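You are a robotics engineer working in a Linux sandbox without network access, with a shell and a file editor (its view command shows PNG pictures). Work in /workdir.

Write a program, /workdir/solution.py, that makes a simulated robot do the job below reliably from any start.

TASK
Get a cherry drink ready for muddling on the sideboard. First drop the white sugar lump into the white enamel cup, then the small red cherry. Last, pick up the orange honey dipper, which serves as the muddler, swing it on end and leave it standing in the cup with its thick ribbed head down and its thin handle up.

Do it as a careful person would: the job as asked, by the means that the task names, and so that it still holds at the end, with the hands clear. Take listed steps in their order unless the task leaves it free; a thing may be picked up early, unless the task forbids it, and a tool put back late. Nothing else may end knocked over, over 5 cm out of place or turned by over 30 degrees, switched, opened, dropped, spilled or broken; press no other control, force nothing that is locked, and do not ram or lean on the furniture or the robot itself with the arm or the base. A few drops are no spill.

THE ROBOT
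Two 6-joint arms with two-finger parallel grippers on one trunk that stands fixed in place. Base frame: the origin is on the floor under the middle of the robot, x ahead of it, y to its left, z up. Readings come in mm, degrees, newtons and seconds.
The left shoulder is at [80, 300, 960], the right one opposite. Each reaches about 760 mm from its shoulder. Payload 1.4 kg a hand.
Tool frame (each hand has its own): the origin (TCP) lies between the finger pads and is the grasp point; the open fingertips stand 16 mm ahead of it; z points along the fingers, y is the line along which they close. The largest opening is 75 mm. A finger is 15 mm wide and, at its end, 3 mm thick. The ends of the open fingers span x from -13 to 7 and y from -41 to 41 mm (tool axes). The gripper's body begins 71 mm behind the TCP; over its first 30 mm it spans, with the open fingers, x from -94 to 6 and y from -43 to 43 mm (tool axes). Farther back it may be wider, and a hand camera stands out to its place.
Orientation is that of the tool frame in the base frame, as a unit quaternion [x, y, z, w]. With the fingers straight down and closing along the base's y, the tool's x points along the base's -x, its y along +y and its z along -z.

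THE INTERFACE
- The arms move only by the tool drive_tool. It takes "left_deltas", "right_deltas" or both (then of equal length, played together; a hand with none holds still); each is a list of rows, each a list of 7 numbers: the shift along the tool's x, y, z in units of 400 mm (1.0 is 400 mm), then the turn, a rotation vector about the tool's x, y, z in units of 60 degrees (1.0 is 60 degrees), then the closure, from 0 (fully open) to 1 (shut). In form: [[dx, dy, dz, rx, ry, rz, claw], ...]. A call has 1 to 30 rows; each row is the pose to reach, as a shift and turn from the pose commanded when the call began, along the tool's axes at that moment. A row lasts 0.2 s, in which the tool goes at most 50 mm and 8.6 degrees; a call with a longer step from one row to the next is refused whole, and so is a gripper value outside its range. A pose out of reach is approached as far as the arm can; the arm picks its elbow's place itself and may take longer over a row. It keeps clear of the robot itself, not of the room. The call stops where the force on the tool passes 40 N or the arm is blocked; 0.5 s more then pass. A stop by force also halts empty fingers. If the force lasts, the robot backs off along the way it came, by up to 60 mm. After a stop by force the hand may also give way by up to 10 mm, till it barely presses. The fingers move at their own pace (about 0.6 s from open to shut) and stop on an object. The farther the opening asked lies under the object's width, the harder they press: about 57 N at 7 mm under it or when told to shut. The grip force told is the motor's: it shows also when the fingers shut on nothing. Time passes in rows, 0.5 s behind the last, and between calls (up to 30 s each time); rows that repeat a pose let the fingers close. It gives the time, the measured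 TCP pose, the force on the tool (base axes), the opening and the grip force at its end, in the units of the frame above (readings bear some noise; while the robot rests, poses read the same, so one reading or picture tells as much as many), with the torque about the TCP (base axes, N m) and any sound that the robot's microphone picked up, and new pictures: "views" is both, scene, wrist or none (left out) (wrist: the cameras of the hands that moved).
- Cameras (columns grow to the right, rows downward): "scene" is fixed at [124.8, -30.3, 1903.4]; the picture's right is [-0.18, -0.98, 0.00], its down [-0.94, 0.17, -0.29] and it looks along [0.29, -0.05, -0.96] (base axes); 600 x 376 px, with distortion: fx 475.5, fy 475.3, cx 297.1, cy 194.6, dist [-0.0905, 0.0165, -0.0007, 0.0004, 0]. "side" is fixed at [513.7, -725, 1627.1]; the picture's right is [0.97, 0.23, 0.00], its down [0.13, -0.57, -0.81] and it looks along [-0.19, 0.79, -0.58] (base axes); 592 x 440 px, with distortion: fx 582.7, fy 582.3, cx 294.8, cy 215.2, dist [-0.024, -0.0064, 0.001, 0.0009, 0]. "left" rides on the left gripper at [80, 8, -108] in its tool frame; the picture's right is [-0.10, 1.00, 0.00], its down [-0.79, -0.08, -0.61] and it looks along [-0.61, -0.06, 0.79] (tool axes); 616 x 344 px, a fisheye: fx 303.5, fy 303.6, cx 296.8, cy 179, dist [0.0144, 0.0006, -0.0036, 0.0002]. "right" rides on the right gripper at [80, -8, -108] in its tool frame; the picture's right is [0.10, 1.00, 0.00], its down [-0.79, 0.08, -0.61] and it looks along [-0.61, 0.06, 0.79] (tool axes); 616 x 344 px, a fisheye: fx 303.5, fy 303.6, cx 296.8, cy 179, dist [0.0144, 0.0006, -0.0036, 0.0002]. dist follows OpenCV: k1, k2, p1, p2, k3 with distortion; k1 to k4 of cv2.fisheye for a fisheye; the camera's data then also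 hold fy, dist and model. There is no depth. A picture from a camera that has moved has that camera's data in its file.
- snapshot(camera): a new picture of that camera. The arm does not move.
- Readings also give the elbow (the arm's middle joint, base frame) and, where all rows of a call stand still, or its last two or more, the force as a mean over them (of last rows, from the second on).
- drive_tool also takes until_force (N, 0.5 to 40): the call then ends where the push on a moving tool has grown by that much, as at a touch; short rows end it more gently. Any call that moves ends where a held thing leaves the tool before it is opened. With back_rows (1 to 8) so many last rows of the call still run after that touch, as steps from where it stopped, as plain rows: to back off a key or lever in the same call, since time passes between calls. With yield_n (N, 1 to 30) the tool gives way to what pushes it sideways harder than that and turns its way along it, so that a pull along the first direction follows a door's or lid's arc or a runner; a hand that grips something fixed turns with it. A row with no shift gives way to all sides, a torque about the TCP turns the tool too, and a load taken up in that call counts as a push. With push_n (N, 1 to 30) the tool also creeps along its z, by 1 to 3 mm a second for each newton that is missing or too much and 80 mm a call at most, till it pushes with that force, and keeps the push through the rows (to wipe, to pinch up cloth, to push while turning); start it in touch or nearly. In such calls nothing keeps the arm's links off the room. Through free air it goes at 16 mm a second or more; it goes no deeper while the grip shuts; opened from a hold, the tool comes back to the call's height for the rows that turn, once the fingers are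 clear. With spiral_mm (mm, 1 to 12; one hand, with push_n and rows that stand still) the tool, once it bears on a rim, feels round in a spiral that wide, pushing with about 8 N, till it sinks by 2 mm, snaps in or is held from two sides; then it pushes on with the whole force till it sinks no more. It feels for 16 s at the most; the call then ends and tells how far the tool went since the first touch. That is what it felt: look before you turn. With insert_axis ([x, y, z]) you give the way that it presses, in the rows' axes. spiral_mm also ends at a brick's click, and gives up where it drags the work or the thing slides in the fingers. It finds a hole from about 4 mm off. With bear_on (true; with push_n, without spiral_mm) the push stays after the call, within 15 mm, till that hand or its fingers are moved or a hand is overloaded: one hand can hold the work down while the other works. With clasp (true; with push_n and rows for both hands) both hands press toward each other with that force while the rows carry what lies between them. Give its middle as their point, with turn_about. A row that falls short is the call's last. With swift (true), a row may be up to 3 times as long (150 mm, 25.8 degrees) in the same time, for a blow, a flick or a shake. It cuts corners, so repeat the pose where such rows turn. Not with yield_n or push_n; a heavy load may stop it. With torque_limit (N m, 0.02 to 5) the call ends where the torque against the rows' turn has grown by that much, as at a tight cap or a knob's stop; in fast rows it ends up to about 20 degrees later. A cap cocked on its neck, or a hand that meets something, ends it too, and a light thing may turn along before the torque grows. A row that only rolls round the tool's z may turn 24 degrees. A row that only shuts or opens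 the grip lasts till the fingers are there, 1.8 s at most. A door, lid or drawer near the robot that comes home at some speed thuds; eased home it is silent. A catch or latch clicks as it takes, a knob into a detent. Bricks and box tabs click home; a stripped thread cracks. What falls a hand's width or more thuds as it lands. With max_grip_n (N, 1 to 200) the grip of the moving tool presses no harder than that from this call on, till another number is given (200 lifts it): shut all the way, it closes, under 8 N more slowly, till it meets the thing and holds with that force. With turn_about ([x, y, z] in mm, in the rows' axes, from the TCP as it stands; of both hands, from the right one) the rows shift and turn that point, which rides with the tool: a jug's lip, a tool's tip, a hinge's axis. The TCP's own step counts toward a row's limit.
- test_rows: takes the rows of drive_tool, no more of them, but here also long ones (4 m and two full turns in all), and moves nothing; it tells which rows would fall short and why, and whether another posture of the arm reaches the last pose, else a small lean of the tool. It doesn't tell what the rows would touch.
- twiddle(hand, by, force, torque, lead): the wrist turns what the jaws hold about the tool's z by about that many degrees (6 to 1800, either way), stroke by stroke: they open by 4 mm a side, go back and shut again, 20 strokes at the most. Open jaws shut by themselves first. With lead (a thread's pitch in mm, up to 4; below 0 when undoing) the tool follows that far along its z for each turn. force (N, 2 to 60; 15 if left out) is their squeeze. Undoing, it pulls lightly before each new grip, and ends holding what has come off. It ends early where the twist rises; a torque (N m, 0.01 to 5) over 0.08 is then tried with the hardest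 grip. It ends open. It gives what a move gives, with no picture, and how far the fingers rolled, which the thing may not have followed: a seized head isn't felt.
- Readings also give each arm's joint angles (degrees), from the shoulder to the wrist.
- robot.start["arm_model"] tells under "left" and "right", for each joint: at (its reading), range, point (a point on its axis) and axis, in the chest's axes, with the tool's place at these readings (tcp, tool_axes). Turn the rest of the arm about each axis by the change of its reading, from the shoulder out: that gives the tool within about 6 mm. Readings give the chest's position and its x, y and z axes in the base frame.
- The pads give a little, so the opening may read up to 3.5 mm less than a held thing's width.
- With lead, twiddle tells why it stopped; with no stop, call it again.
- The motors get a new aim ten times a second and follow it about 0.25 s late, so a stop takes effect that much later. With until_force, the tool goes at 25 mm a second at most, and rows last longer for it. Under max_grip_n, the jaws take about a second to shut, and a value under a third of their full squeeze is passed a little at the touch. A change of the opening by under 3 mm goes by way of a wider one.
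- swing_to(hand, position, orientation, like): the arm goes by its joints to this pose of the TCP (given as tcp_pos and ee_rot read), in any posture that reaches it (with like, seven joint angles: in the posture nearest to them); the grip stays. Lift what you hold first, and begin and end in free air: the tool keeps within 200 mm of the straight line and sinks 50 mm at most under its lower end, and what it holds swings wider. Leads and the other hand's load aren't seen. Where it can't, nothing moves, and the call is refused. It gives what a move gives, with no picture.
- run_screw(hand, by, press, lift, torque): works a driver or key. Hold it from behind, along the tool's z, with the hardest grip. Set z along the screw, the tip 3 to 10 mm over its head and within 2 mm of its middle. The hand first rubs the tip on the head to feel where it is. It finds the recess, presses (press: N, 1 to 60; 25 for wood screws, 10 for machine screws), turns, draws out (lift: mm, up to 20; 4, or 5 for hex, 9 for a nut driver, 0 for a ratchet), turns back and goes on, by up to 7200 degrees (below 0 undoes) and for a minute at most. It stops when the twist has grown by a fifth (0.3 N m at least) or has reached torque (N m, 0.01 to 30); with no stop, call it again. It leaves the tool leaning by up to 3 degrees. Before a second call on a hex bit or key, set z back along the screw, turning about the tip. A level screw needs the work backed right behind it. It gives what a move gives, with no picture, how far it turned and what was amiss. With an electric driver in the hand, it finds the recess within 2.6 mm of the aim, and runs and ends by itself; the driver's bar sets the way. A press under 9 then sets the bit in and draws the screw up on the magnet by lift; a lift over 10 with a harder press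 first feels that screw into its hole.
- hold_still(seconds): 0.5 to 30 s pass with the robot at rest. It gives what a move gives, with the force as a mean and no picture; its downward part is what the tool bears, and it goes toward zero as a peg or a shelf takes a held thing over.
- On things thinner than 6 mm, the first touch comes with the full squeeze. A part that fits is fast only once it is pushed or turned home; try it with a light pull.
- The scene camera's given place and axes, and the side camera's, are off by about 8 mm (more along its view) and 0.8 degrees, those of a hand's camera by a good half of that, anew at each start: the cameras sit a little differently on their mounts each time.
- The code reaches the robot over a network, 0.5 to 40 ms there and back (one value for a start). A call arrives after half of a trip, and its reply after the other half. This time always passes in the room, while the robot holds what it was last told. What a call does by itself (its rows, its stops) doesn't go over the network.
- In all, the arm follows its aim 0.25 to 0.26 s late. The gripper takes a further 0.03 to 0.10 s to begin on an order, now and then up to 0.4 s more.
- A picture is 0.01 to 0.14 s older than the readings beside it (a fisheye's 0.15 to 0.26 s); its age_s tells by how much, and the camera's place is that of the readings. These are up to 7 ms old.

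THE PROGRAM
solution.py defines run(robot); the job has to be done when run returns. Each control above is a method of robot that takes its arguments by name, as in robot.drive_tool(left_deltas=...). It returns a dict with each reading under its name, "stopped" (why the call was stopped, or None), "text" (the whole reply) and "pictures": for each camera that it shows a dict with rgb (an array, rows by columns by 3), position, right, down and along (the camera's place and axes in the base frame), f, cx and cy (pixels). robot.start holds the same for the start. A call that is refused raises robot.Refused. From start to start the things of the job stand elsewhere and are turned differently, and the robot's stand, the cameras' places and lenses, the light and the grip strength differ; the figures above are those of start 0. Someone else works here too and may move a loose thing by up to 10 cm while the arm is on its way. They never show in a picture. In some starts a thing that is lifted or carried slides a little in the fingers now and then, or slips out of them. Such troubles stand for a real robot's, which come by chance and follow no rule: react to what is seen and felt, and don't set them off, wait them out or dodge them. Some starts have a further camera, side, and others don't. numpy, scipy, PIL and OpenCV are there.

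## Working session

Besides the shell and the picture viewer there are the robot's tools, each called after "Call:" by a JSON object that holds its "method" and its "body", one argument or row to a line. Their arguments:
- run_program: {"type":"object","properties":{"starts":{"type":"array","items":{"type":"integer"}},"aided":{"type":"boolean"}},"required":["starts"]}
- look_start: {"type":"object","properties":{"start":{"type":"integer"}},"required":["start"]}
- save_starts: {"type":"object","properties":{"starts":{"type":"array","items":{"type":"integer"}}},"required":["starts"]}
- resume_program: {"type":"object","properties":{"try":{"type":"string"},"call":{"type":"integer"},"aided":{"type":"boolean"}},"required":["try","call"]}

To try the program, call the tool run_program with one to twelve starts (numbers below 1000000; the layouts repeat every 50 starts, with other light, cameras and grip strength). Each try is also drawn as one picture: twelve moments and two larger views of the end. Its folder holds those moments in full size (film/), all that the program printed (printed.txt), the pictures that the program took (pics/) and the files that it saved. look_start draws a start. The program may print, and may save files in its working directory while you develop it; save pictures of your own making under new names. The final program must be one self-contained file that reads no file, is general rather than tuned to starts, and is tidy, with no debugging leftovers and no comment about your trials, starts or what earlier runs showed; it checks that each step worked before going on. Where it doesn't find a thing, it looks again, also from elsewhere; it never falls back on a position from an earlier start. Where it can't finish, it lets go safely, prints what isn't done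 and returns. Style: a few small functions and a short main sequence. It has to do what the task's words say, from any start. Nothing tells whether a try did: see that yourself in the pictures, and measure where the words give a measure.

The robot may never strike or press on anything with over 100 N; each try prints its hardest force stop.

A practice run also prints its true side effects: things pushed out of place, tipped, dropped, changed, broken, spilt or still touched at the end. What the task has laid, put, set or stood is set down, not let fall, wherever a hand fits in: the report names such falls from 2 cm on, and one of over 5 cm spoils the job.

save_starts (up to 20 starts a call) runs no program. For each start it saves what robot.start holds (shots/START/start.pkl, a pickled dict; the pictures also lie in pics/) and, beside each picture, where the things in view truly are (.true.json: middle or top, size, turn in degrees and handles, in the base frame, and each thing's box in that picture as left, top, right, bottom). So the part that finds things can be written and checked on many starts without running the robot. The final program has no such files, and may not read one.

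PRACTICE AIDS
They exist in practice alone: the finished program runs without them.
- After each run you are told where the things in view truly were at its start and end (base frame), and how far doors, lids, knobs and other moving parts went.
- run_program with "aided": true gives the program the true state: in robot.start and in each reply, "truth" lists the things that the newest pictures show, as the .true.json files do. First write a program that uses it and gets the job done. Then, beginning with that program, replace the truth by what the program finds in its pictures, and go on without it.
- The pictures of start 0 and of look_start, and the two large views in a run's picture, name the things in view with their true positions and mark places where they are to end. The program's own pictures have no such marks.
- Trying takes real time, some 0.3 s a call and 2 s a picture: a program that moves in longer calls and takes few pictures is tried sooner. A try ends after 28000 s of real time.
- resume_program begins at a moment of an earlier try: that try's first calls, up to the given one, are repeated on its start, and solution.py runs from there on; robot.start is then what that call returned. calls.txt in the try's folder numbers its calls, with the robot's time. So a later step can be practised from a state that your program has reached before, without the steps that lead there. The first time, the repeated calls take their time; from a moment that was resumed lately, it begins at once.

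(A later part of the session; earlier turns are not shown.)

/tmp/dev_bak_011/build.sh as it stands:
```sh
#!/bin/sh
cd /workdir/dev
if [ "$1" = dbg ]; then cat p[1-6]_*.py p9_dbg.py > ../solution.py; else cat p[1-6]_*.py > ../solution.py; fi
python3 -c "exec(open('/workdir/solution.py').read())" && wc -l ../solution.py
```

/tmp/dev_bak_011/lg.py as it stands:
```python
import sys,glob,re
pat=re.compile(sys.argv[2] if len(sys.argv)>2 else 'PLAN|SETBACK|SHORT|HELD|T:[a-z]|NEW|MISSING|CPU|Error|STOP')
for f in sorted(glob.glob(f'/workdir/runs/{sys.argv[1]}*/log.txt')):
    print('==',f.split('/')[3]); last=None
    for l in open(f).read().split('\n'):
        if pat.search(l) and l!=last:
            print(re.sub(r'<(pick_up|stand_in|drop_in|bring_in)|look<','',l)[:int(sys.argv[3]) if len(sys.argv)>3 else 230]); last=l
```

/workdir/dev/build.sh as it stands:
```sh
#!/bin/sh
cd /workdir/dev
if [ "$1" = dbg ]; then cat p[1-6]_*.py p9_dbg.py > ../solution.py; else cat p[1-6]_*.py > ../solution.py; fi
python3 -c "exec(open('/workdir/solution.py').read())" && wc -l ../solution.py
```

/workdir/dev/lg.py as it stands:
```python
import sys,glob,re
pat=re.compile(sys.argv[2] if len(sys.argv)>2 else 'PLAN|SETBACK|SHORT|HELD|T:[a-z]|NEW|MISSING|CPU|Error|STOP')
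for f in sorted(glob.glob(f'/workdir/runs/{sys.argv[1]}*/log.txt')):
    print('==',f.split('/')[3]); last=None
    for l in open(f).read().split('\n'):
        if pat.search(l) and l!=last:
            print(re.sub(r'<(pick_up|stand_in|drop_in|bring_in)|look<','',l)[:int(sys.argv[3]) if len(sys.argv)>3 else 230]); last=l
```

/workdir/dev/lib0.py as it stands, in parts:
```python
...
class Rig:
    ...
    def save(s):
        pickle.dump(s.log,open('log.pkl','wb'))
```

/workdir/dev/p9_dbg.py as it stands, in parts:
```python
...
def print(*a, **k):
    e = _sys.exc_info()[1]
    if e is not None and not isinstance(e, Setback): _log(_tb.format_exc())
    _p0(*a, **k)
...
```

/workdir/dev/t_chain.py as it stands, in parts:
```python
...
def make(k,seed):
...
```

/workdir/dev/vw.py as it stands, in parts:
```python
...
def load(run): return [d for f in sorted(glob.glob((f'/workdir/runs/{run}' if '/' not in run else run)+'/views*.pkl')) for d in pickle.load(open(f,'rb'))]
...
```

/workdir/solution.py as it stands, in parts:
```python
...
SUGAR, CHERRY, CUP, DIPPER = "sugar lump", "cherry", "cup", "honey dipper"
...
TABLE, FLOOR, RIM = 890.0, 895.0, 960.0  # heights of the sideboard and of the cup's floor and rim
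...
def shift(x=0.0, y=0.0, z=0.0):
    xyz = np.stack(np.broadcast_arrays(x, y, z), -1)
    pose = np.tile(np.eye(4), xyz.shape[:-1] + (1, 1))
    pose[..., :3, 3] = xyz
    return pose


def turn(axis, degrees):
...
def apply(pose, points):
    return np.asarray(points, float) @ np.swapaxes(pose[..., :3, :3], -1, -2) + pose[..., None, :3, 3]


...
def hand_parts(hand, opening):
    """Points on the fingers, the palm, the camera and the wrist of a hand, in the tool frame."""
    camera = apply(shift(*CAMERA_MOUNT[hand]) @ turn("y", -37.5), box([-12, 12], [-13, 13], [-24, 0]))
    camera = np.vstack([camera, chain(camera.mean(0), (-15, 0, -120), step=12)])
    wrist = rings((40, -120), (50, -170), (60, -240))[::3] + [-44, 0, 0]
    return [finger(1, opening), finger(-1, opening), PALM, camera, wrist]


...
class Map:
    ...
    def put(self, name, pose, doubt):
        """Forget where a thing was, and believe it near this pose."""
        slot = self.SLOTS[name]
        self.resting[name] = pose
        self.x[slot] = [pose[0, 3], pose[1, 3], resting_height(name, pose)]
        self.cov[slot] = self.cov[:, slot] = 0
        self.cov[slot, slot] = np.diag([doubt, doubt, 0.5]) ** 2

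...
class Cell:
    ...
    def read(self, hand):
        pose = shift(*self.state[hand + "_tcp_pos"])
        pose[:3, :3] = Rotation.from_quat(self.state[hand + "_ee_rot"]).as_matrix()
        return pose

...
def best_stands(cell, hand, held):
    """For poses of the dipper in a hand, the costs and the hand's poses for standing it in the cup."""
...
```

```bash
cd /workdir; cat dev/p4_arm.py; cat runs/043_start606/printed.txt
```

```text
# ---------------------------------------------------------------- the robot

class Setback(Exception):
    """A step did not work out; it may be tried again."""


Load = namedtuple("Load", "hand name pose grip")  # a thing in a hand, its pose in the tool frame, how it was taken


class Cell:
    """The robot, with what it has learnt of itself and of the things."""

    def __init__(self, robot):
        self.robot, self.state, self.map = robot, dict(robot.start), Map()
        self.opening = dict.fromkeys(HANDS, 75.0)
        self.aim = {hand: self.joints(hand) for hand in HANDS}  # the joint angles that are commanded
        self.camera_offset, self.learnt = {}, set()
        self.pale, self.bare = np.zeros((2,) + CELLS.shape[:2], bool)
        self.front, self.edges = WORK_AREA[0, 0], []  # the sideboard's front edge, and where pictures had it
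        self.views, self.tried = {}, []  # the latest picture of each camera, and the grips tried so far
        self.load, self.missing = None, set(SHAPES)
        self.in_cup = {}  # the things believed to be in the cup, and whether they were let go there on purpose
        self.cherry_side = np.zeros(2)  # the way from the cup's axis to the cherry in it
        self.cup_home = None  # where the cup stood, if it had to be shifted
        self.too_far = None  # the thing that the dipper is to rake nearer, before it goes in the cup itself

    def read(self, hand):
        pose = shift(*self.state[hand + "_tcp_pos"])
        pose[:3, :3] = Rotation.from_quat(self.state[hand + "_ee_rot"]).as_matrix()
        return pose

    def pose(self, hand):
        return self.map.true(hand, self.read(hand))

    def width(self, hand):
        return self.state[hand + "_gripper_width"]

    def holds(self, hand):
        return self.load is not None and self.load.hand == hand

    def grips(self, hand, site):
        return abs(self.width(hand) - site.width) < site.width / 2 + 1

    def ceiling(self):
        """The height above which a hand may travel."""
        standing = DIPPER in self.in_cup or DIPPER in self.map.resting and on_end(DIPPER, self.map.pose(DIPPER))
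        return RIM + (75 if standing else 24)

    def forget(self, name):
        self.map.resting.pop(name, None)
        self.missing.add(name)

    def carried(self, hand):
        """Points all over a hand and wherever its load may hang, in the tool frame."""
        parts = hand_parts(hand, self.width(hand))
        if self.holds(hand):
            swings = (-35, 0, 35) if self.load.grip.site == HANDLE_END else (0,)
            parts += [apply(slipped(self.load.pose, swing), SURFACES[self.load.name]) for swing in swings]
        return np.vstack(parts)

    def joints(self, hand):
        return joints_for(hand, self.read(hand))

    def call(self, control, **arguments):
        try:
            self.state.update(getattr(self.robot, control)(**arguments))
        except self.robot.Refused as refusal:
            raise Setback(refusal)

    def drive(self, hand, path, **options):
        """Move a hand through these poses, a row each. Tells why it was stopped, if it was."""
        before, moves = self.joints(hand), joints_for(hand, np.array(path)) - joints_for(hand, self.pose(hand))
        aims = np.clip(self.aim[hand] + moves, *JOINT_RANGE)
        steps = np.linalg.inv(pose_at(hand, self.aim[hand])) @ pose_at(hand, aims)
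        turns = Rotation.from_matrix(steps[:, :3, :3]).as_rotvec(degrees=True)
        rows = np.c_[steps[:, :3, 3] / 400, turns / 60, np.full(len(steps), 1 - self.opening[hand] / 75)]
        self.call("drive_tool", **{hand + "_deltas": rows.tolist()}, **options)
        self.aim[hand] = self.joints(hand) if self.state["stopped"] else aims[-1]
        self.map.loosen(hand, 0.05 * np.sqrt(abs(self.joints(hand) - before)))
        return self.state["stopped"]

    def restate_aim(self, hand):
        """Give an arm its aim outright, since rows only ever add to it."""
        aim = pose_at(hand, self.aim[hand])
        self.call("swing_to", hand=hand, position=aim[:3, 3].tolist(), like=list(self.state[hand + "_joint angles"]),
                  orientation=Rotation.from_matrix(aim[:3, :3]).as_quat().tolist())

    def follow(self, hand, path, **options):
        stopped = self.drive(hand, path, **options)
        if stopped:
            raise Setback(stopped)
        if self.holds(hand) and not self.grips(hand, self.load.grip.site):
            raise Setback(f"the {self.load.name} has slipped out")

    def reach(self, hand, goal, tolerance=4.0, step=20):
        """Go straight to a pose and make up for what the soft joints fall short, unless the hand is held up."""
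        for gain in (1, 0.8, 0.8, 0.6):
            start = self.pose(hand)
            if separation(start, goal) < tolerance:
                return
            self.follow(hand, line(start, nudged(start, gain * difference(start, goal)), step))
            if separation(self.read(hand), pose_at(hand, self.aim[hand])) > 45:
                self.relax(hand)
                raise Setback(f"the {hand} hand is held up")

    def lower(self, hand, goal):
        """Lower a load till it bears on something, and leave it there with hardly any push."""
        self.follow(hand, line(self.pose(hand), goal, 6))
        self.relax(hand)

    def relax(self, hand):
        """Take back most of the command that the hand has not followed."""
        lead = self.aim[hand] - self.joints(hand)
        self.follow(hand, line(self.pose(hand), pose_at(hand, joints_for(hand, self.pose(hand)) - 0.7 * lead), 20))

    def rise(self, hand):
        """Lift a hand till it is above everything on the sideboard."""
        start = self.pose(hand)
        goal = lifted(hand, start, self.carried(hand), self.ceiling() + 5)
        if goal[2, 3] > start[2, 3] + 15:
            self.follow(hand, line(start, goal, 20))
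            self.reach(hand, goal, 16)

    def travel(self, hand, goal):
        """Swing a hand over everything to a pose, or to the lowest safe one above it."""
        self.rise(hand)
        self.restate_aim(hand)
        for _ in range(3):
            path = arc(hand, self.pose(hand), goal, self.carried(hand), self.ceiling())
            self.follow(hand, path[:30])
            if len(path) <= 30:
                return self.reach(hand, path[-1], 12)

    def set_opening(self, hand, opening, **options):
        self.opening[hand] = float(np.clip(opening, 0, 75))
        self.drive(hand, [self.pose(hand)], **options)

    def view(self, camera):
        """A new picture, and its camera's true pose as a function of the filter's state."""
        if camera in HANDS:
            self.call("hold_still", seconds=0.5)
        self.call("snapshot", camera=camera)
        picture = self.state["pictures"][camera]
        told = shift(*picture["position"])
        told[:3, :3] = np.transpose([picture["right"], picture["down"], picture["along"]])
        read = self.read(camera) if camera in HANDS else told
        mount = shift(*self.camera_offset.get(camera, np.zeros(3))) @ np.linalg.inv(read) @ told

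        def camera_pose(x):
            return self.map.true(camera, read, x) @ mount

        view = View(picture, camera_pose(self.map.x))
        for hand in HANDS:
            parts = [apply(self.pose(hand), part) for part in hand_parts(hand, self.width(hand))]
            for part in parts[:3] if camera == hand else parts + links(hand, self.pose(hand)) * (camera == "scene"):
                view.hide(part)
        return view, camera_pose

    def look(self, *cameras):
        """Bring the map up to date with new pictures; gives the things that are seen where expected."""
        confirmed, views = set(), {camera: self.view(camera) for camera in cameras}
        if self.load and self.load.grip.site == HANDLE_END and set(HANDS) <= set(views):
            held = match_held([views[hand][0] for hand in HANDS], self.pose(self.load.hand), self.load.pose)
            self.load = self.load._replace(pose=held)
        for camera, (view, camera_pose) in views.items():
            view.pose = camera_pose(self.map.x)
            if self.load:
                view.hide_thing(self.load.name, self.pose(self.load.hand) @ self.load.pose)
            for name in sorted(self.map.resting, key=lambda name: view.range_to(self.map.pose(name))):
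                if self.track(name, view, camera_pose):
                    confirmed.add(name)
                view.pose = camera_pose(self.map.x)
                if name not in self.missing:
                    view.hide_thing(name, self.map.pose(name))
            if DIPPER in self.in_cup:
                view.hide(apply(self.map.pose(CUP), ABOVE_CUP))
            for name in sorted(self.missing):
                seen = detect(view, name, self.front)
                if seen:
                    self.map.sighted(name, seen, view, camera_pose)
                    self.missing.discard(name)
                    view.hide_thing(name, seen.pose)
            pale, bare = pale_and_bare(view)
            self.pale |= pale & (camera == "scene")
            self.bare |= bare
            self.views[camera] = view
        return confirmed

    def clutter(self):
        """Columns of points over the pale patches that no picture has shown to be wood."""
        cells = CELLS[binary_opening(self.pale & ~self.bare, np.ones((3, 3)))]
        cells = cells[(cells[:, 0] > self.front - 20) | (abs(cells[:, 1]) > 220)]
        return np.vstack([cells + [0, 0, z] for z in (-10, 0, 10, 20, 30)])

    def track(self, name, view, camera_pose):
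        """Look for a thing where it should be, and note it as missing if that place is bare."""
        expected = self.map.pose(name)
        if visible(view, name, expected) > 0.55:
            fits = [match(view, name, expected, radius) for radius in ((36, 8) if view.fisheye else (12,))]
            seen = max(fits, key=lambda fit: fit.support)
            shown = visible(view, name, seen.pose)
            in_place = seen.support > 0.6 and np.linalg.norm((seen.pose - expected)[:3, 3]) < 6
            if seen.support > LEAST_SUPPORT[name] and shown > 0.45 and (in_place or has_colour(view, name, seen.pose)):
                if view.fisheye and view.range_to(expected) > 270:  # too flat a view to tell how it is turned
                    seen = seen._replace(pose=placed(expected, seen.pose[:3, 3]))
                if name == CUP and not view.fisheye and shown > 0.9:
                    self.cherry_side = cherry_side(view, seen.pose)
                self.missing.discard(name)
                return self.map.sighted(name, seen, view, camera_pose)
            if name == CUP and seen.support < 0.45 and wood_around(view, name, expected) > 0.65:
                self.missing.add(name)
        if is_bare(view, name, expected):
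            self.missing.add(name)
        return False
Trying again: the right hand is held up.
Trying again: the right hand is held up.
```

```bash
cd /workdir; sh dev/build.sh dbg; sed -n 160,170p runs/043_start606/calls.txt | cut -c1-150
```

```text
1562 ../solution.py
160 155.0 s drive_tool
161 156.0 s hold_still
162 156.0 s snapshot
163 156.9 s drive_tool
164 157.9 s hold_still
165 157.9 s snapshot
166 158.9 s drive_tool
167 159.8 s drive_tool
168 161.9 s drive_tool
169 162.7 s swing_to
170 167.2 s drive_tool
```

Call:
{"method": "resume_program", "body": {
  "try": "043_start606",
  "call": 165,
  "aided": true
}}

```text
start 606: the program ran to its end; ended at 269 s after 109 calls; force stops 0; side effects: none; picture: runs/044_start606/film.png
truly, at the start (base frame, mm): sugar lump middle [554.0, 25.0, 896.0], turned -75.0 degrees; enamel cup middle [670.0, -57.0, 925.0], turned -107.0 degrees; cherry middle [534.0, 171.0, 900.0], turned -169.0 degrees; honey dipper middle [476.0, -205.0, 906.0], turned 114.0 degrees; boiled potato middle [536.0, -440.0, 913.0], turned 72.0 degrees; boiled potato dish middle [596.0, -440.0, 902.0], turned -90.0 degrees; boiled potato middle [596.0, -440.0, 913.0], turned 99.0 degrees; right sideboard drawer middle [588.0, -420.0, 774.0], slid to 0.0 (shut 0.0, open 256.0); left sideboard drawer middle [588.0, 120.0, 774.0], slid to 0.0 (shut 0.0, open 256.0); boiled potato middle [656.0, -440.0, 913.0], turned 81.0 degrees; ricer saucer middle [613.0, -590.0, 910.0], turned -90.0 degrees; potato ricer middle [629.0, -590.0, 983.0], turned -90.0 degrees
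truly, at the end (base frame, mm): sugar lump middle [679.0, -48.0, 900.0], turned -101.0 degrees; enamel cup middle [670.0, -57.0, 925.0], turned -107.0 degrees; cherry middle [673.0, -68.0, 904.0], turned 52.0 degrees; honey dipper middle [676.0, -41.0, 959.0], turned 91.0 degrees; boiled potato middle [536.0, -440.0, 913.0], turned 72.0 degrees; boiled potato middle [596.0, -440.0, 913.0], turned 99.0 degrees; boiled potato dish middle [596.0, -440.0, 902.0], turned -90.0 degrees; left sideboard drawer middle [588.0, 120.0, 774.0], slid to 0.0 (shut 0.0, open 256.0); boiled potato middle [656.0, -440.0, 913.0], turned 81.0 degrees
truly, parts that move: right sideboard drawer slides from 0 (shut) to 256 (open) mm: 0 at the start, 0 to 0 on the way, 0 at the end; left sideboard drawer slides from 0 (shut) to 256 (open) mm: 0 at the start, 0 to 0 on the way, 0 at the end; nutmeg drawer slides from 0 (shut) to 98 (open) mm: 0 at the start, 0 to 0 on the way, 0 at the end; bay leaf drawer slides from 0 (shut) to 98 (open) mm: 0 at the start, 0 to 0 on the way, 0 at the end; cinnamon drawer slides from 0 (shut) to 98 (open) mm: 0 at the start, 0 to 0 on the way, 0 at the end; star anise drawer slides from 0 (shut) to 98 (open) mm: 0 at the start, 0 to 0 on the way, 0 at the end; dried chilli drawer slides from 0 (shut) to 98 (open) mm: 0 at the start, 0 to 0 on the way, 0 at the end; liquorice root drawer slides from 0 (shut) to 98 (open) mm: 0 at the start, 0 to 0 on the way, 0 at the end
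Trying again: the sugar lump is not where it was.
```

```bash
cd /workdir; cp dev/final_candidate3.py solution.py; python3 dev/lg.py 044 'HELD|PLAN|SETBACK|CAL' 400 | tail -20; echo; ls runs/043_start606/pics | grep png | sort -n | tr '\n' ' ' | cut -c1-3000
```

```text
== 044_start606
CAL left (-8.5 -4.7 8.9) (0.0 0.0 0.0 0.0 0.0 0.0)
CAL right (-4.4 3.8 8.9) (0.0 0.0 0.0 0.0 0.0 0.0)
PLAN sugar lump right direct 0 22 cost 2.1 tilt 12 bank 0 (17 6 99 76 12 92)
PLAN sugar lump right direct 0 22 cost 2.2 tilt 4 bank 0 (23 8 97 74 -4 -67)
SETBACK the sugar lump is not where it was
PLAN honey dipper right direct 61 9.4 cost 0.9 tilt -16 bank -10 (30 29 76 67 17 -84)
#82 view26 left check_cup<sight_cup T: | HELD was ang 16.1 grip(-4 -0 4) foot(-135 12 997) | HELD fit ang 6.1 grip(-4 -0 8) foot(-144 8 1001) | Lcup e0.9 s0.95
#89 view28 left check_cup T: | HELD was ang 6.1 grip(-4 -0 8) foot(-0 2 978) | HELD fit ang 6.1 grip(-3 -0 7) foot(-1 2 977) | Lcup e0.6 s0.90

000_left.png 000_right.png 000_scene.png 000_side.png 007_left.png 011_left.png 016_right.png 020_right.png 025_right.png 031_scene.png 033_left.png 035_right.png 040_right.png 045_right.png 050_right.png 053_scene.png 055_right.png 058_right.png 062_right.png 065_right.png 075_scene.png 077_right.png 079_left.png 087_right.png 089_left.png 100_scene.png 102_left.png 104_right.png 109_left.png 114_left.png 118_left.png 122_scene.png 124_left.png 127_left.png 132_left.png 135_left.png 142_scene.png 144_left.png 146_right.png 154_left.png 156_right.png 165_scene.png 167_left.png 169_right.png 173_scene.png 175_right.png 179_right.png 182_right.png 186_right.png 193_scene.png 195_right.png 197_left.png 202_right.png 204_left.png 211_scene.png 213_left.png 215_right.png 228_scene.png 230_left.png 232_right.png 235_scene.png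 237_right.png 240_right.png 243_right.png 246_right.png 256_scene.png 258_right.png 260_left.png 265_right.png 267_left.png 274_scene.png 276_left.png 278_right.png 291_scene.png 293_left.png 295_right.png 298_scene.png 300_right.png 303_right.png 307_right.png 310_right.png 317_scene.png 319_right.png 321_left.png 326_right.png 328_left.png 335_scene.png 337_left.png 339_right.png 354_scene.png 356_left.png 358_right.png 361_scene.png 363_right.png 366_right.png 369_right.png 372_right.png 378_scene.png 380_right.png 382_left.png 387_right.png 389_left.png 395_scene.png 397_left.png 399_right.png 411_scene.png 413_left.png 415_right.png 418_scene.png 420_right.png 423_right.png 426_right.png 431_right.png 438_scene.png 440_right.png 442_left.png 447_right.png 449_left.png 455_scene.png 457_left.png 459_right.png 471_scene.png 473_left.png 475_right.png 478_scene.png 480_right.png 484_right.png 488_right.png 491_right.png 500_scene.png 502_right.png 504_left.png 509_right.png 511_left.png 516_scene.png 518_left.png 520_right.png 532_scene.png 534_left.png 536_right.png 539_scene.png 541_right.png 544_right.png 547_right.png 551_right.png 558_scene.png 560_right.png 562_left.png 567_scene.png 569_left.png 571_right.png 584_scene.png 586_left.png 588_right.png 591_scene.png 593_right.png 596_right.png 599_right.png 602_right.png 609_scene.png 611_right.png 613_left.png 618_right.png 620_left.png 626_scene.png 628_left.png 630_right.png 642_scene.png 644_left.png 646_right.png 649_scene.png 651_right.png 654_right.png 658_right.png 661_right.png 668_scene.png 670_right.png 672_left.png 677_scene.png 679_left.png 681_right.png 694_scene.png 696_left.png 698_right.png 701_scene.png 703_right.png 707_right.png 711_right.png 714_right.png 720_scene.png 722_right.png 724_left.png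 729_scene.png 731_left.png 733_right.png 745_scene.png 747_left.png 749_right.png 752_scene.png 754_right.png 757_right.png 760_right.png 763_right.png 769_scene.png 771_right.png 773_left.png 778_right.png 780_left.png 786_scene.png 788_left.png 790_right.png 802_scene.png 804_left.png 806_right.png 809_scene.png 811_right.png 814_right.png 817_right.png 820_rig
```

```bash
cd /workdir; grep -n "def match_held" -A48 dev/p2_see.py; grep -n "def slipped" -A8 dev/p*.py; cat runs/043_start606/pics/193_*.json | head -c 900
```

```text
181:def match_held(views, tool, held):
182-    """The dipper's pose in a hand that best covers what is orange in the pictures."""
183-    def score(change):
184-        parts = [apply(tool @ slipped(held, *change), part * [0.94, 0.94, 1]) for part in SHAPES[DIPPER]]
185-        covers = [orange_within(view, parts) for view in views]
186-        likely = 1 - np.sum(np.square(change / [160, 45, 45]))
187-        return likely * np.prod([4 + max(cover.sum(), 0) / np.sqrt(len(cover) + 50) for cover in covers])
188-
189-    best = max(box(range(-90, 91, 6), [-7, 0, 7], [-7, 0, 7]), key=score)
190-    for step in (4, 3, 2, 1, 1):
191-        best = max(best + box(*[[-step, 0, step]] * 3), key=score)
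192-    return slipped(held, *best)
193-
194-
195-def blobs(view, name):
196-    """Places on the sideboard where a patch has about the colour and size of the thing."""
197-    likeness, posture = view.above_wood(view.likeness[name]), POSTURES[name][0]
198-    places = []
199-    for level in (0.35, 0.55, 0.8):
200-        mask = (likeness > level) & (view.hidden == 0)
201-        _, _, stats, centres = cv2.connectedComponentsWithStats(mask.astype(np.uint8))
202-        for area, place in zip(stats[1:, 4], view.at_height(centres, resting_height(name, posture))[1:]):
203-            if area < 8 or (place[:2] < WORK_AREA[0]).any() or (place[:2] > WORK_AREA[1]).any():
204-                continue
205-            shape = view.pixels(apply(placed(posture, place), SHAPES[name][0])).astype(np.float32)
206-            new = all(np.linalg.norm(place - other) > 8 for other in places)
207-            if new and 0.3 < area / (cv2.contourArea(cv2.convexHull(shape)) + 1) < 2.2:
208-                places.append(place)
209-    return places
210-
211-
212-def around(view, name, pose):
213-    """Pixels on a ring round a thing."""
214-    _, uv, normals = outline(view, name, pose)
215-    return uv + normals * np.clip(np.ptp(uv, axis=0).max() / 4, 4, 12)
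216-
217-
218-def wood_around(view, name, pose):
219-    return np.mean(sample(np.uint8(view.wood > view.hidden), around(view, name, pose), 0))
220-
221-
222-def core(view, name, pose):
223-    """Pixels well inside a thing's silhouette, as far as the picture shows them."""
224-    uv = view.pixels(apply(pose, SURFACES[name] * (0.85 if name == CUP else 0.55)))
225-    return uv[view.shows(uv)]
226-
227-
228-def has_colour(view, name, pose):
229-    hues = [sample(hue, core(view, name, pose)) for hue in view.hues]
dev/p2_see.py:175:def slipped(held, swing, x=0.0, z=0.0):
dev/p2_see.py-176-    """The dipper's pose in a hand after it has swung about the gripped end of its handle, and slid."""
dev/p2_see.py-177-    pivot = shift(*apply(held, [[0, 0, HANDLE_END.along]])[0])
dev/p2_see.py-178-    return shift(x, 0, z) @ pivot @ turn("y", swing) @ np.linalg.inv(pivot) @ held
dev/p2_see.py-179-
dev/p2_see.py-180-
dev/p2_see.py-181-def match_held(views, tool, held):
dev/p2_see.py-182-    """The dipper's pose in a hand that best covers what is orange in the pictures."""
dev/p2_see.py-183-    def score(change):
{"position": [200.4, 112.6, 1841.1], "right": [-0.576, -0.8175, 0.0], "down": [-0.7586, 0.5345, -0.3726], "along": [0.3046, -0.2146, -0.928], "f": 408.5, "cx": 297.1, "cy": 194.6, "fy": 408.4, "dist": [-0.0905, 0.0165, -0.0007, 0.0004, 0], "model": "radial", "age_s": 0.031}
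```

```bash
cd /workdir; python3 -c "
from PIL import Image, ImageDraw
fs='186_right 195_right 197_left 202_right 204_left 215_right 258_right 265_right 267_left'.split()
W=Image.new('RGB',(616*3,344*3))
for i,f in enumerate(fs):
    t=Image.open(f'runs/043_start606/pics/{f}.png').convert('RGB').rotate(180); ImageDraw.Draw(t).text((3,3),f,fill='cyan'); W.paste(t,(616*(i%3),344*(i//3)))
W.save('dev/a.jpg',quality=88)"
```

```text
(no output)
```

View /workdir/dev/a.jpg

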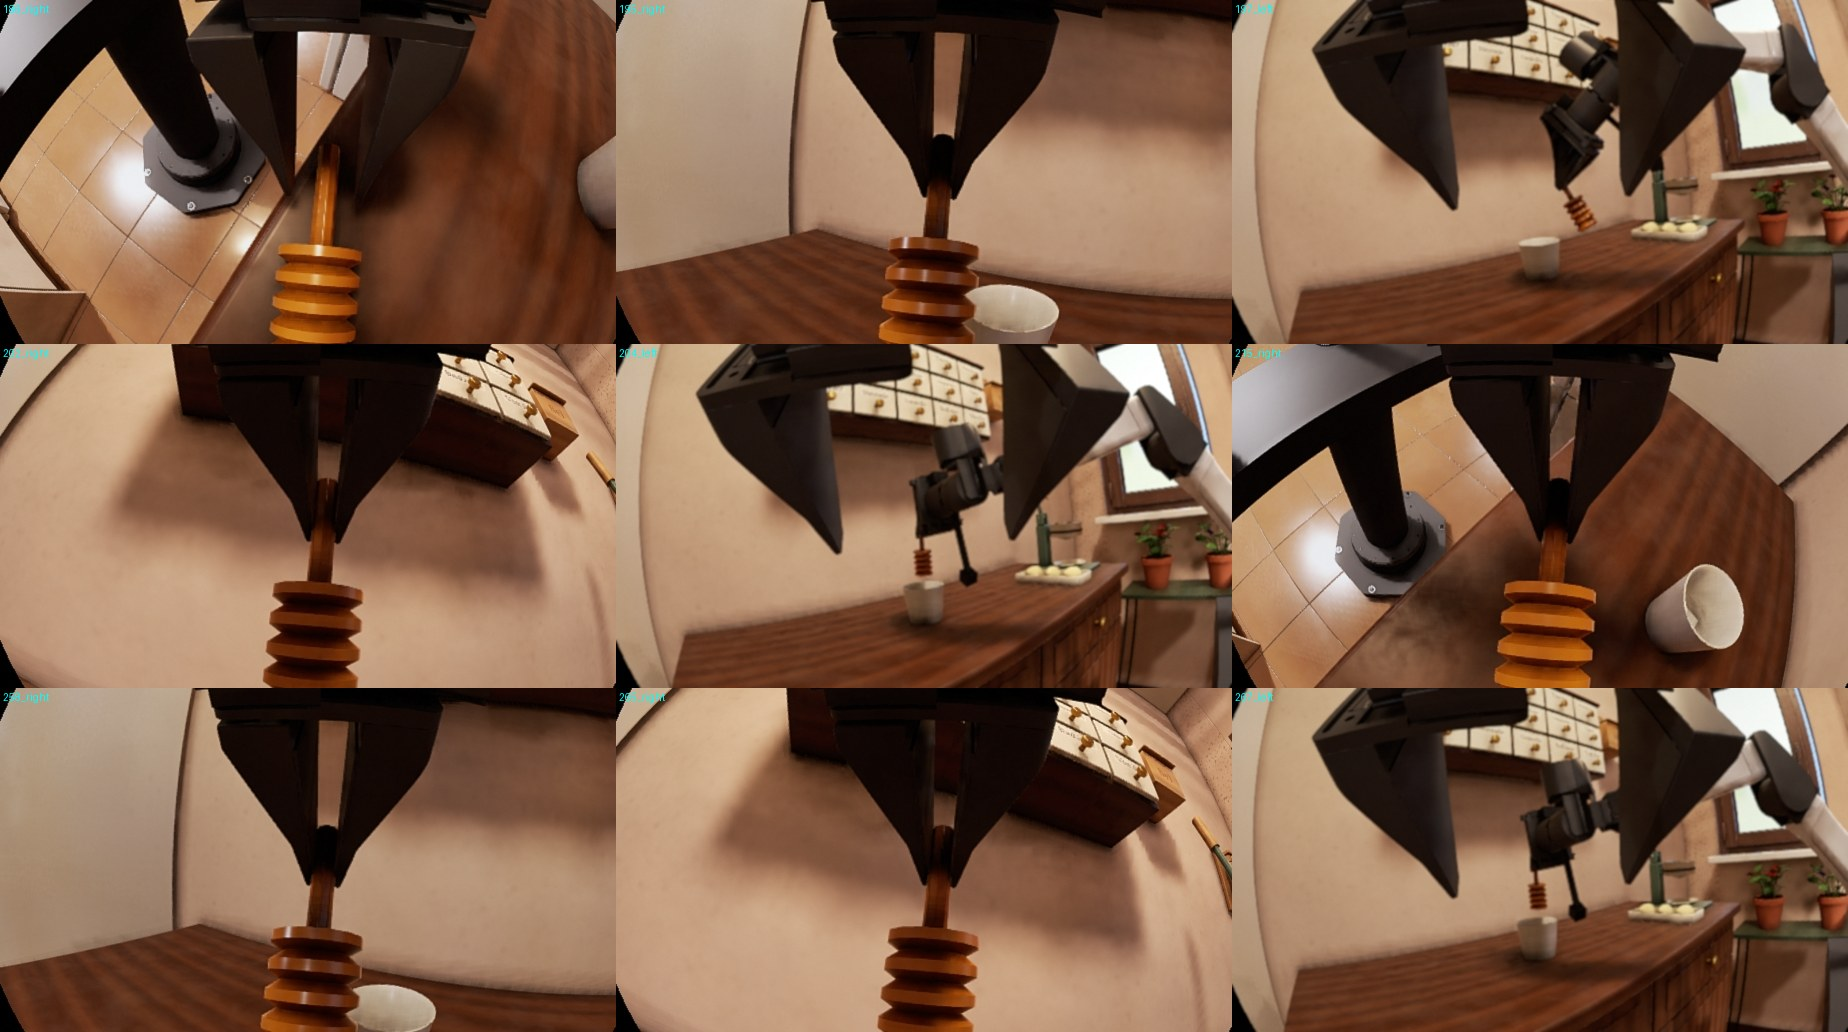

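```bash
cd /workdir; cat dev/t_far.py | head -40; sed -n 1,200p dev/p1_geo.py | grep -n "def placed" -A8; grep -n "def hand_parts" -A22 dev/p1_geo.py; ls runs/043_start606/pics | grep png | sort -n | tr '\n' ' ' | sed 's/.png//g' | cut -c2150-4200
```

```text
import sys; sys.argv=['x','/workdir/solution.py','0-0']
exec(open('/workdir/dev/t_chain.py').read().split("if __name__")[0])
for r in (670,690,710,725,735,747,753,760):
    cell,cup,dip,yaw=make(49,0); p=arm_base('left')[:2]+r*unit(np.array([716,-213.]))
    cell.map.put(CUP,shift(*p),1); out=[]
    for n in (SUGAR,CHERRY):
        c,g=best_drop(cell,'left',n,32); out.append('%s %.1f'%(n[:3],c))
    ch=[]
    for i in range(4):
        gr=best_grip(cell,DIPPER); cell.tried.append(gr); ch.append('%s %s %.1f'%(gr.hand[0],'D' if gr.direct else 'r',gr.cost))
        if np.isinf(gr.cost) or gr.direct: break
        H=np.linalg.inv(gr.pose)@gr.thing; cell.load=Load(gr.hand,DIPPER,H,gr); del cell.map.resting[DIPPER]
        c,q=best_place(cell); cell.map.put(DIPPER,q@H if np.isfinite(c) else gr.thing,1); cell.load=None
    if gr.direct:
        (c,),(g,)=best_stands(cell,gr.hand,(np.linalg.inv(gr.pose)@gr.thing)[None])
        for h in (81,44,0):
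            q=over_floor(cell,gr.hand,shift(13,-4)@g if h==0 else g,h); ch.append('h%d tilt%.0f el%.0f low%.0f'%(h,np.degrees(np.arccos(-q[2,2])),joints_for(gr.hand,q)[2],apply(q,np.vstack(hand_parts(gr.hand,16)))[:,2].min()-TABLE))
    cell.map.put(SUGAR,shift(600,200),1); gs=best_grip(cell,SUGAR)
    print(r,out,ch,'sugar direct',gs.direct)
45:def placed(pose, position):
46-    """The pose's orientation at another position."""
47-    out = shift(*np.moveaxis(np.asarray(position, float), -1, 0)) @ pose
48-    out[..., :3, 3] = position
49-    return out
50-
51-
52-def nudged(pose, change):
53-    """The pose shifted by change[:3] and turned about its origin by the rotation vector change[3:]."""
188:def hand_parts(hand, opening):
189-    """Points on the fingers, the palm, the camera and the wrist of a hand, in the tool frame."""
190-    camera = apply(shift(*CAMERA_MOUNT[hand]) @ turn("y", -37.5), box([-12, 12], [-13, 13], [-24, 0]))
191-    camera = np.vstack([camera, chain(camera.mean(0), (-15, 0, -120), step=12)])
192-    wrist = rings((40, -120), (50, -170), (60, -240))[::3] + [-44, 0, 0]
193-    return [finger(1, opening), finger(-1, opening), PALM, camera, wrist]
194-
195-
196-def links(hand, pose):
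197-    """The corners of boxes round the upper arm, the forearm and the wrist's link."""
198-    base, *bends = joints_for(hand, pose)[:4]
199-    ends = [shift(*arm_base(hand)) @ turn("z", base) @ shift(20)]
200-    for bend, length in zip(bends, (UPPER_ARM, FOREARM, WRIST)):
201-        ends.append(ends[-1] @ turn("y", bend) @ shift(z=length))
202-    return [apply(np.array(pair), box(*[[-42, 42]] * 3)).reshape(-1, 3) for pair in zip(ends, ends[1:])]
t 831_left 836_scene 838_left 840_right 852_scene 854_left 856_right 859_scene 861_right 865_right 869_right 872_right 878_scene 880_right 882_left 888_right 890_left 896_scene 898_left 900_right 912_scene 914_left 916_right 919_scene 921_right 924_right 930_right 933_right 943_scene 945_right 947_left 952_right 954_left 968_scene 970_right 972_left 978_right 980_left 986_scene 988_left 990_right 1002_scene 1004_left 1006_right 1009_scene 1011_right 1014_right 1020_right 1024_right 1034_scene 1036_left 1038_right 1051_scene 1053_left 1055_right 1058_scene 1060_right 1063_right 1066_right 1069_right 1078_scene 1080_right 1082_left 1090_right 1092_left 1106_scene 1108_right 1110_left 1116_right 1118_left 1136_scene 1138_left 1140_right 1142_left 1144_right 
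```

```bash
cd /workdir; cat dev/t_chain.py | head -30; cat > dev/t_lean.py <<'E'
import sys; sys.argv=['x','/workdir/solution.py','0-0']
exec(open('/workdir/dev/t_chain.py').read().split("if __name__")[0])
cell,cup,dip,yaw=make(6,0)
for cp in ((670,-57),(560,-100),(600,40),(720,-20)):
    cell.map.put(CUP,shift(*cp),1)
    out=[]
    for ang in range(-12,60,3):
        # dipper origin = head centre; z toward handle; grip at along=61
        H=shift(-4,0,6)@turn('y',-ang)@turn('y',-90)@shift(z=-61)
        a=np.degrees(np.arctan2(-H[2,2],-H[0,2]))
        (c,),(g,)=best_stands(cell,'right',H[None])
        low=apply(g,np.vstack(hand_parts('right',16)))[:,2].min()-TABLE
        out.append('%d:%.1f/%.0f'%(round(a),c,low))
    print(cp,' '.join(out))
E
python3 dev/t_lean.py; sed -n '954,972p;1020,1035p;1090,1108p' runs/043_start606/calls.txt | tr '\n' ';'
```

```text
"""planner-only relay chain for the dipper on disturbed layouts. usage: t_chain.py file seeds"""
import sys,time,json,glob,numpy as np,os
os.environ['OMP_NUM_THREADS']=os.environ['OPENBLAS_NUM_THREADS']='1'
exec(open(sys.argv[1]).read().split('# ======== development')[0])
R=np.load('/workdir/dev/layouts.npy')
YAW={40:7,41:-39,42:149,43:104,44:-67,45:40,46:-16,47:-37,48:-152,49:34}
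for k in range(40):
    for f in glob.glob(f'/workdir/shots/{k}/pics/*.true.json'):
        for t in json.load(open(f))['things']:
            if t['name']=='honey dipper': YAW[k]=t['yaw']
import pickle
START=pickle.load(open('/workdir/shots/0/start.pkl','rb'))
class Rb: start=START
def make(k,seed):
    rng=np.random.default_rng(seed*100+k); row=R[k]; off=row[1:3]
    for _ in range(500):
        cup,dip,yaw=row[5:7].copy(),row[9:11].copy(),YAW[k]
        if seed:
            mv=lambda:rng.uniform(50,100)*np.array([np.cos(a:=rng.uniform(0,6.283)),np.sin(a)])
            if seed%3==0: cup+=mv()
            else: dip+=mv(); yaw+=rng.uniform(-180,180)*(seed%3==2)
        D=shift(*dip,906)@turn('z',yaw)@turn('y',90)@shift(z=-24); pts=apply(D,SURFACES[DIPPER])
        if pts[:,0].min()>305+off[0] and cup[0]>335+off[0] and pts[:,1].min()>-240+off[1] and np.linalg.norm(pts[:,:2]-cup,axis=1).min()>45 and pts[:,0].max()<740+off[0]: break
    cell=Cell(Rb); cell.front=297+off[0]
    cell.pale=(abs(CELLS[...,0]-446-off[0])<100)&(abs(CELLS[...,1]+282-off[1])<52)|(abs(CELLS[...,0]-470-off[0])<70)&(abs(CELLS[...,1]+440-off[1])<70)
    cell.map.put(CUP,shift(*cup),1); cell.map.put(DIPPER,D,1)
    return cell,cup,dip,yaw
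def job(a):
    k,seed=a; cell,cup,dip,yaw=make(k,seed); t=time.time(); out='LOOP'; cs=[]
    for i in range(6):
(670, -57) -12:inf/-40 -9:inf/-34 -6:inf/-29 -3:inf/-23 0:inf/-16 3:inf/-9 6:0.5/-2 9:0.3/5 12:0.1/12 15:0.0/20 18:0.0/28 21:0.0/36 24:0.0/44 27:0.3/53 30:inf/61 33:inf/70 36:inf/78 39:inf/78 42:inf/78 45:inf/78 48:inf/78 51:inf/78 54:inf/78 57:inf/78
(560, -100) -12:inf/-40 -9:inf/-34 -6:inf/-29 -3:inf/-23 0:inf/-16 3:inf/-9 6:0.5/-2 9:0.3/5 12:0.1/12 15:0.0/20 18:0.0/28 21:0.0/36 24:0.0/44 27:0.0/53 30:0.0/61 33:0.0/70 36:0.0/78 39:0.0/78 42:0.0/78 45:0.0/78 48:0.0/78 51:0.5/78 54:inf/78 57:inf/78
(600, 40) -12:inf/-40 -9:inf/-34 -6:inf/-29 -3:inf/-23 0:inf/-16 3:inf/-9 6:0.5/-2 9:0.3/5 12:0.1/12 15:0.0/20 18:0.0/28 21:0.0/36 24:0.0/44 27:0.0/53 30:0.1/61 33:1.7/70 36:inf/78 39:inf/78 42:inf/78 45:inf/78 48:inf/78 51:inf/78 54:inf/78 57:inf/78
(720, -20) -12:inf/-40 -9:inf/-34 -6:inf/-29 -3:inf/-23 0:inf/-16 3:inf/-9 6:inf/-2 9:0.3/5 12:0.1/12 15:0.0/20 18:0.0/28 21:0.2/36 24:2.0/44 27:inf/53 30:inf/61 33:inf/70 36:inf/78 39:inf/78 42:inf/78 45:inf/78 48:inf/78 51:inf/78 54:inf/78 57:inf/78
954 1023.1 s swing_to;955 1028.6 s drive_tool;956 1028.6 s snapshot;957 1029.6 s hold_still;958 1029.6 s snapshot;959 1030.7 s hold_still;960 1030.7 s snapshot;961 1032.5 s drive_tool;962 1033.2 s drive_tool;963 1034.1 s drive_tool;964 1035.5 s drive_tool;965 1036.2 s drive_tool;966 1037.1 s drive_tool;967 1038.6 s drive_tool;968 1039.3 s swing_to;969 1040.8 s drive_tool;970 1041.5 s swing_to;971 1045.8 s drive_tool;972 1045.8 s snapshot;1020 1095.0 s drive_tool;1021 1095.0 s snapshot;1022 1096.0 s hold_still;1023 1096.0 s snapshot;1024 1097.1 s hold_still;1025 1097.1 s snapshot;1026 1100.6 s swing_to;1027 1105.5 s drive_tool;1028 1105.5 s snapshot;1029 1106.6 s hold_still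;1030 1106.6 s snapshot;1031 1108.0 s drive_tool;1032 1109.0 s hold_still;1033 1109.0 s snapshot;1034 1110.2 s drive_tool;1035 1111.3 s hold_still;1090 1160.2 s drive_tool;1091 1161.5 s drive_tool;1092 1162.5 s drive_tool;1093 1163.2 s drive_tool;1094 1163.9 s drive_tool;1095 1165.2 s drive_tool;1096 1166.1 s drive_tool;1097 1167.0 s drive_tool;1098 1168.0 s drive_tool;1099 1169.5 s drive_tool;1100 1170.2 s drive_tool;1101 1171.3 s drive_tool;1102 1173.2 s drive_tool;1103 1174.7 s drive_tool;1104 1175.5 s swing_to;1105 1179.0 s drive_tool;1106 1179.0 s snapshot;1107 1180.0 s hold_still;1108 1180.0 s snapshot;
```

```bash
cd /workdir; python3 -c "
from PIL import Image, ImageDraw
fs='204_left 267_left 954_left 980_left 1092_left 1118_left'.split()
W=Image.new('RGB',(1800,1000))
for i,f in enumerate(fs):
    t=Image.open(f'runs/043_start606/pics/{f}.png').convert('RGB').rotate(180).crop((240,110,440,310)).resize((500,500),Image.LANCZOS); ImageDraw.Draw(t).text((3,3),f,fill='cyan'); W.paste(t,(500*(i%3),500*(i//3)))
for i,f in enumerate(['943_scene','1106_scene','1136_scene']):
    import json,numpy as np
    j=json.load(open(f'runs/043_start606/pics/{f}.json')); R=np.array([j['right'],j['down'],j['along']]); p=R@(np.array([670,-57,930])-j['position']); u,v=j['cx']+j['f']*p[0]/p[2],j['cy']+j['f']*p[1]/p[2]
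    t=Image.open(f'runs/043_start606/pics/{f}.png').convert('RGB').crop((int(u)-30,int(v)-30,int(u)+30,int(v)+30)).resize((300,300),Image.LANCZOS); ImageDraw.Draw(t).text((3,3),f,fill='cyan'); W.paste(t,(1500,300*i))
W.save('dev/a.jpg',quality=88)"
```

```text
(no output)
```

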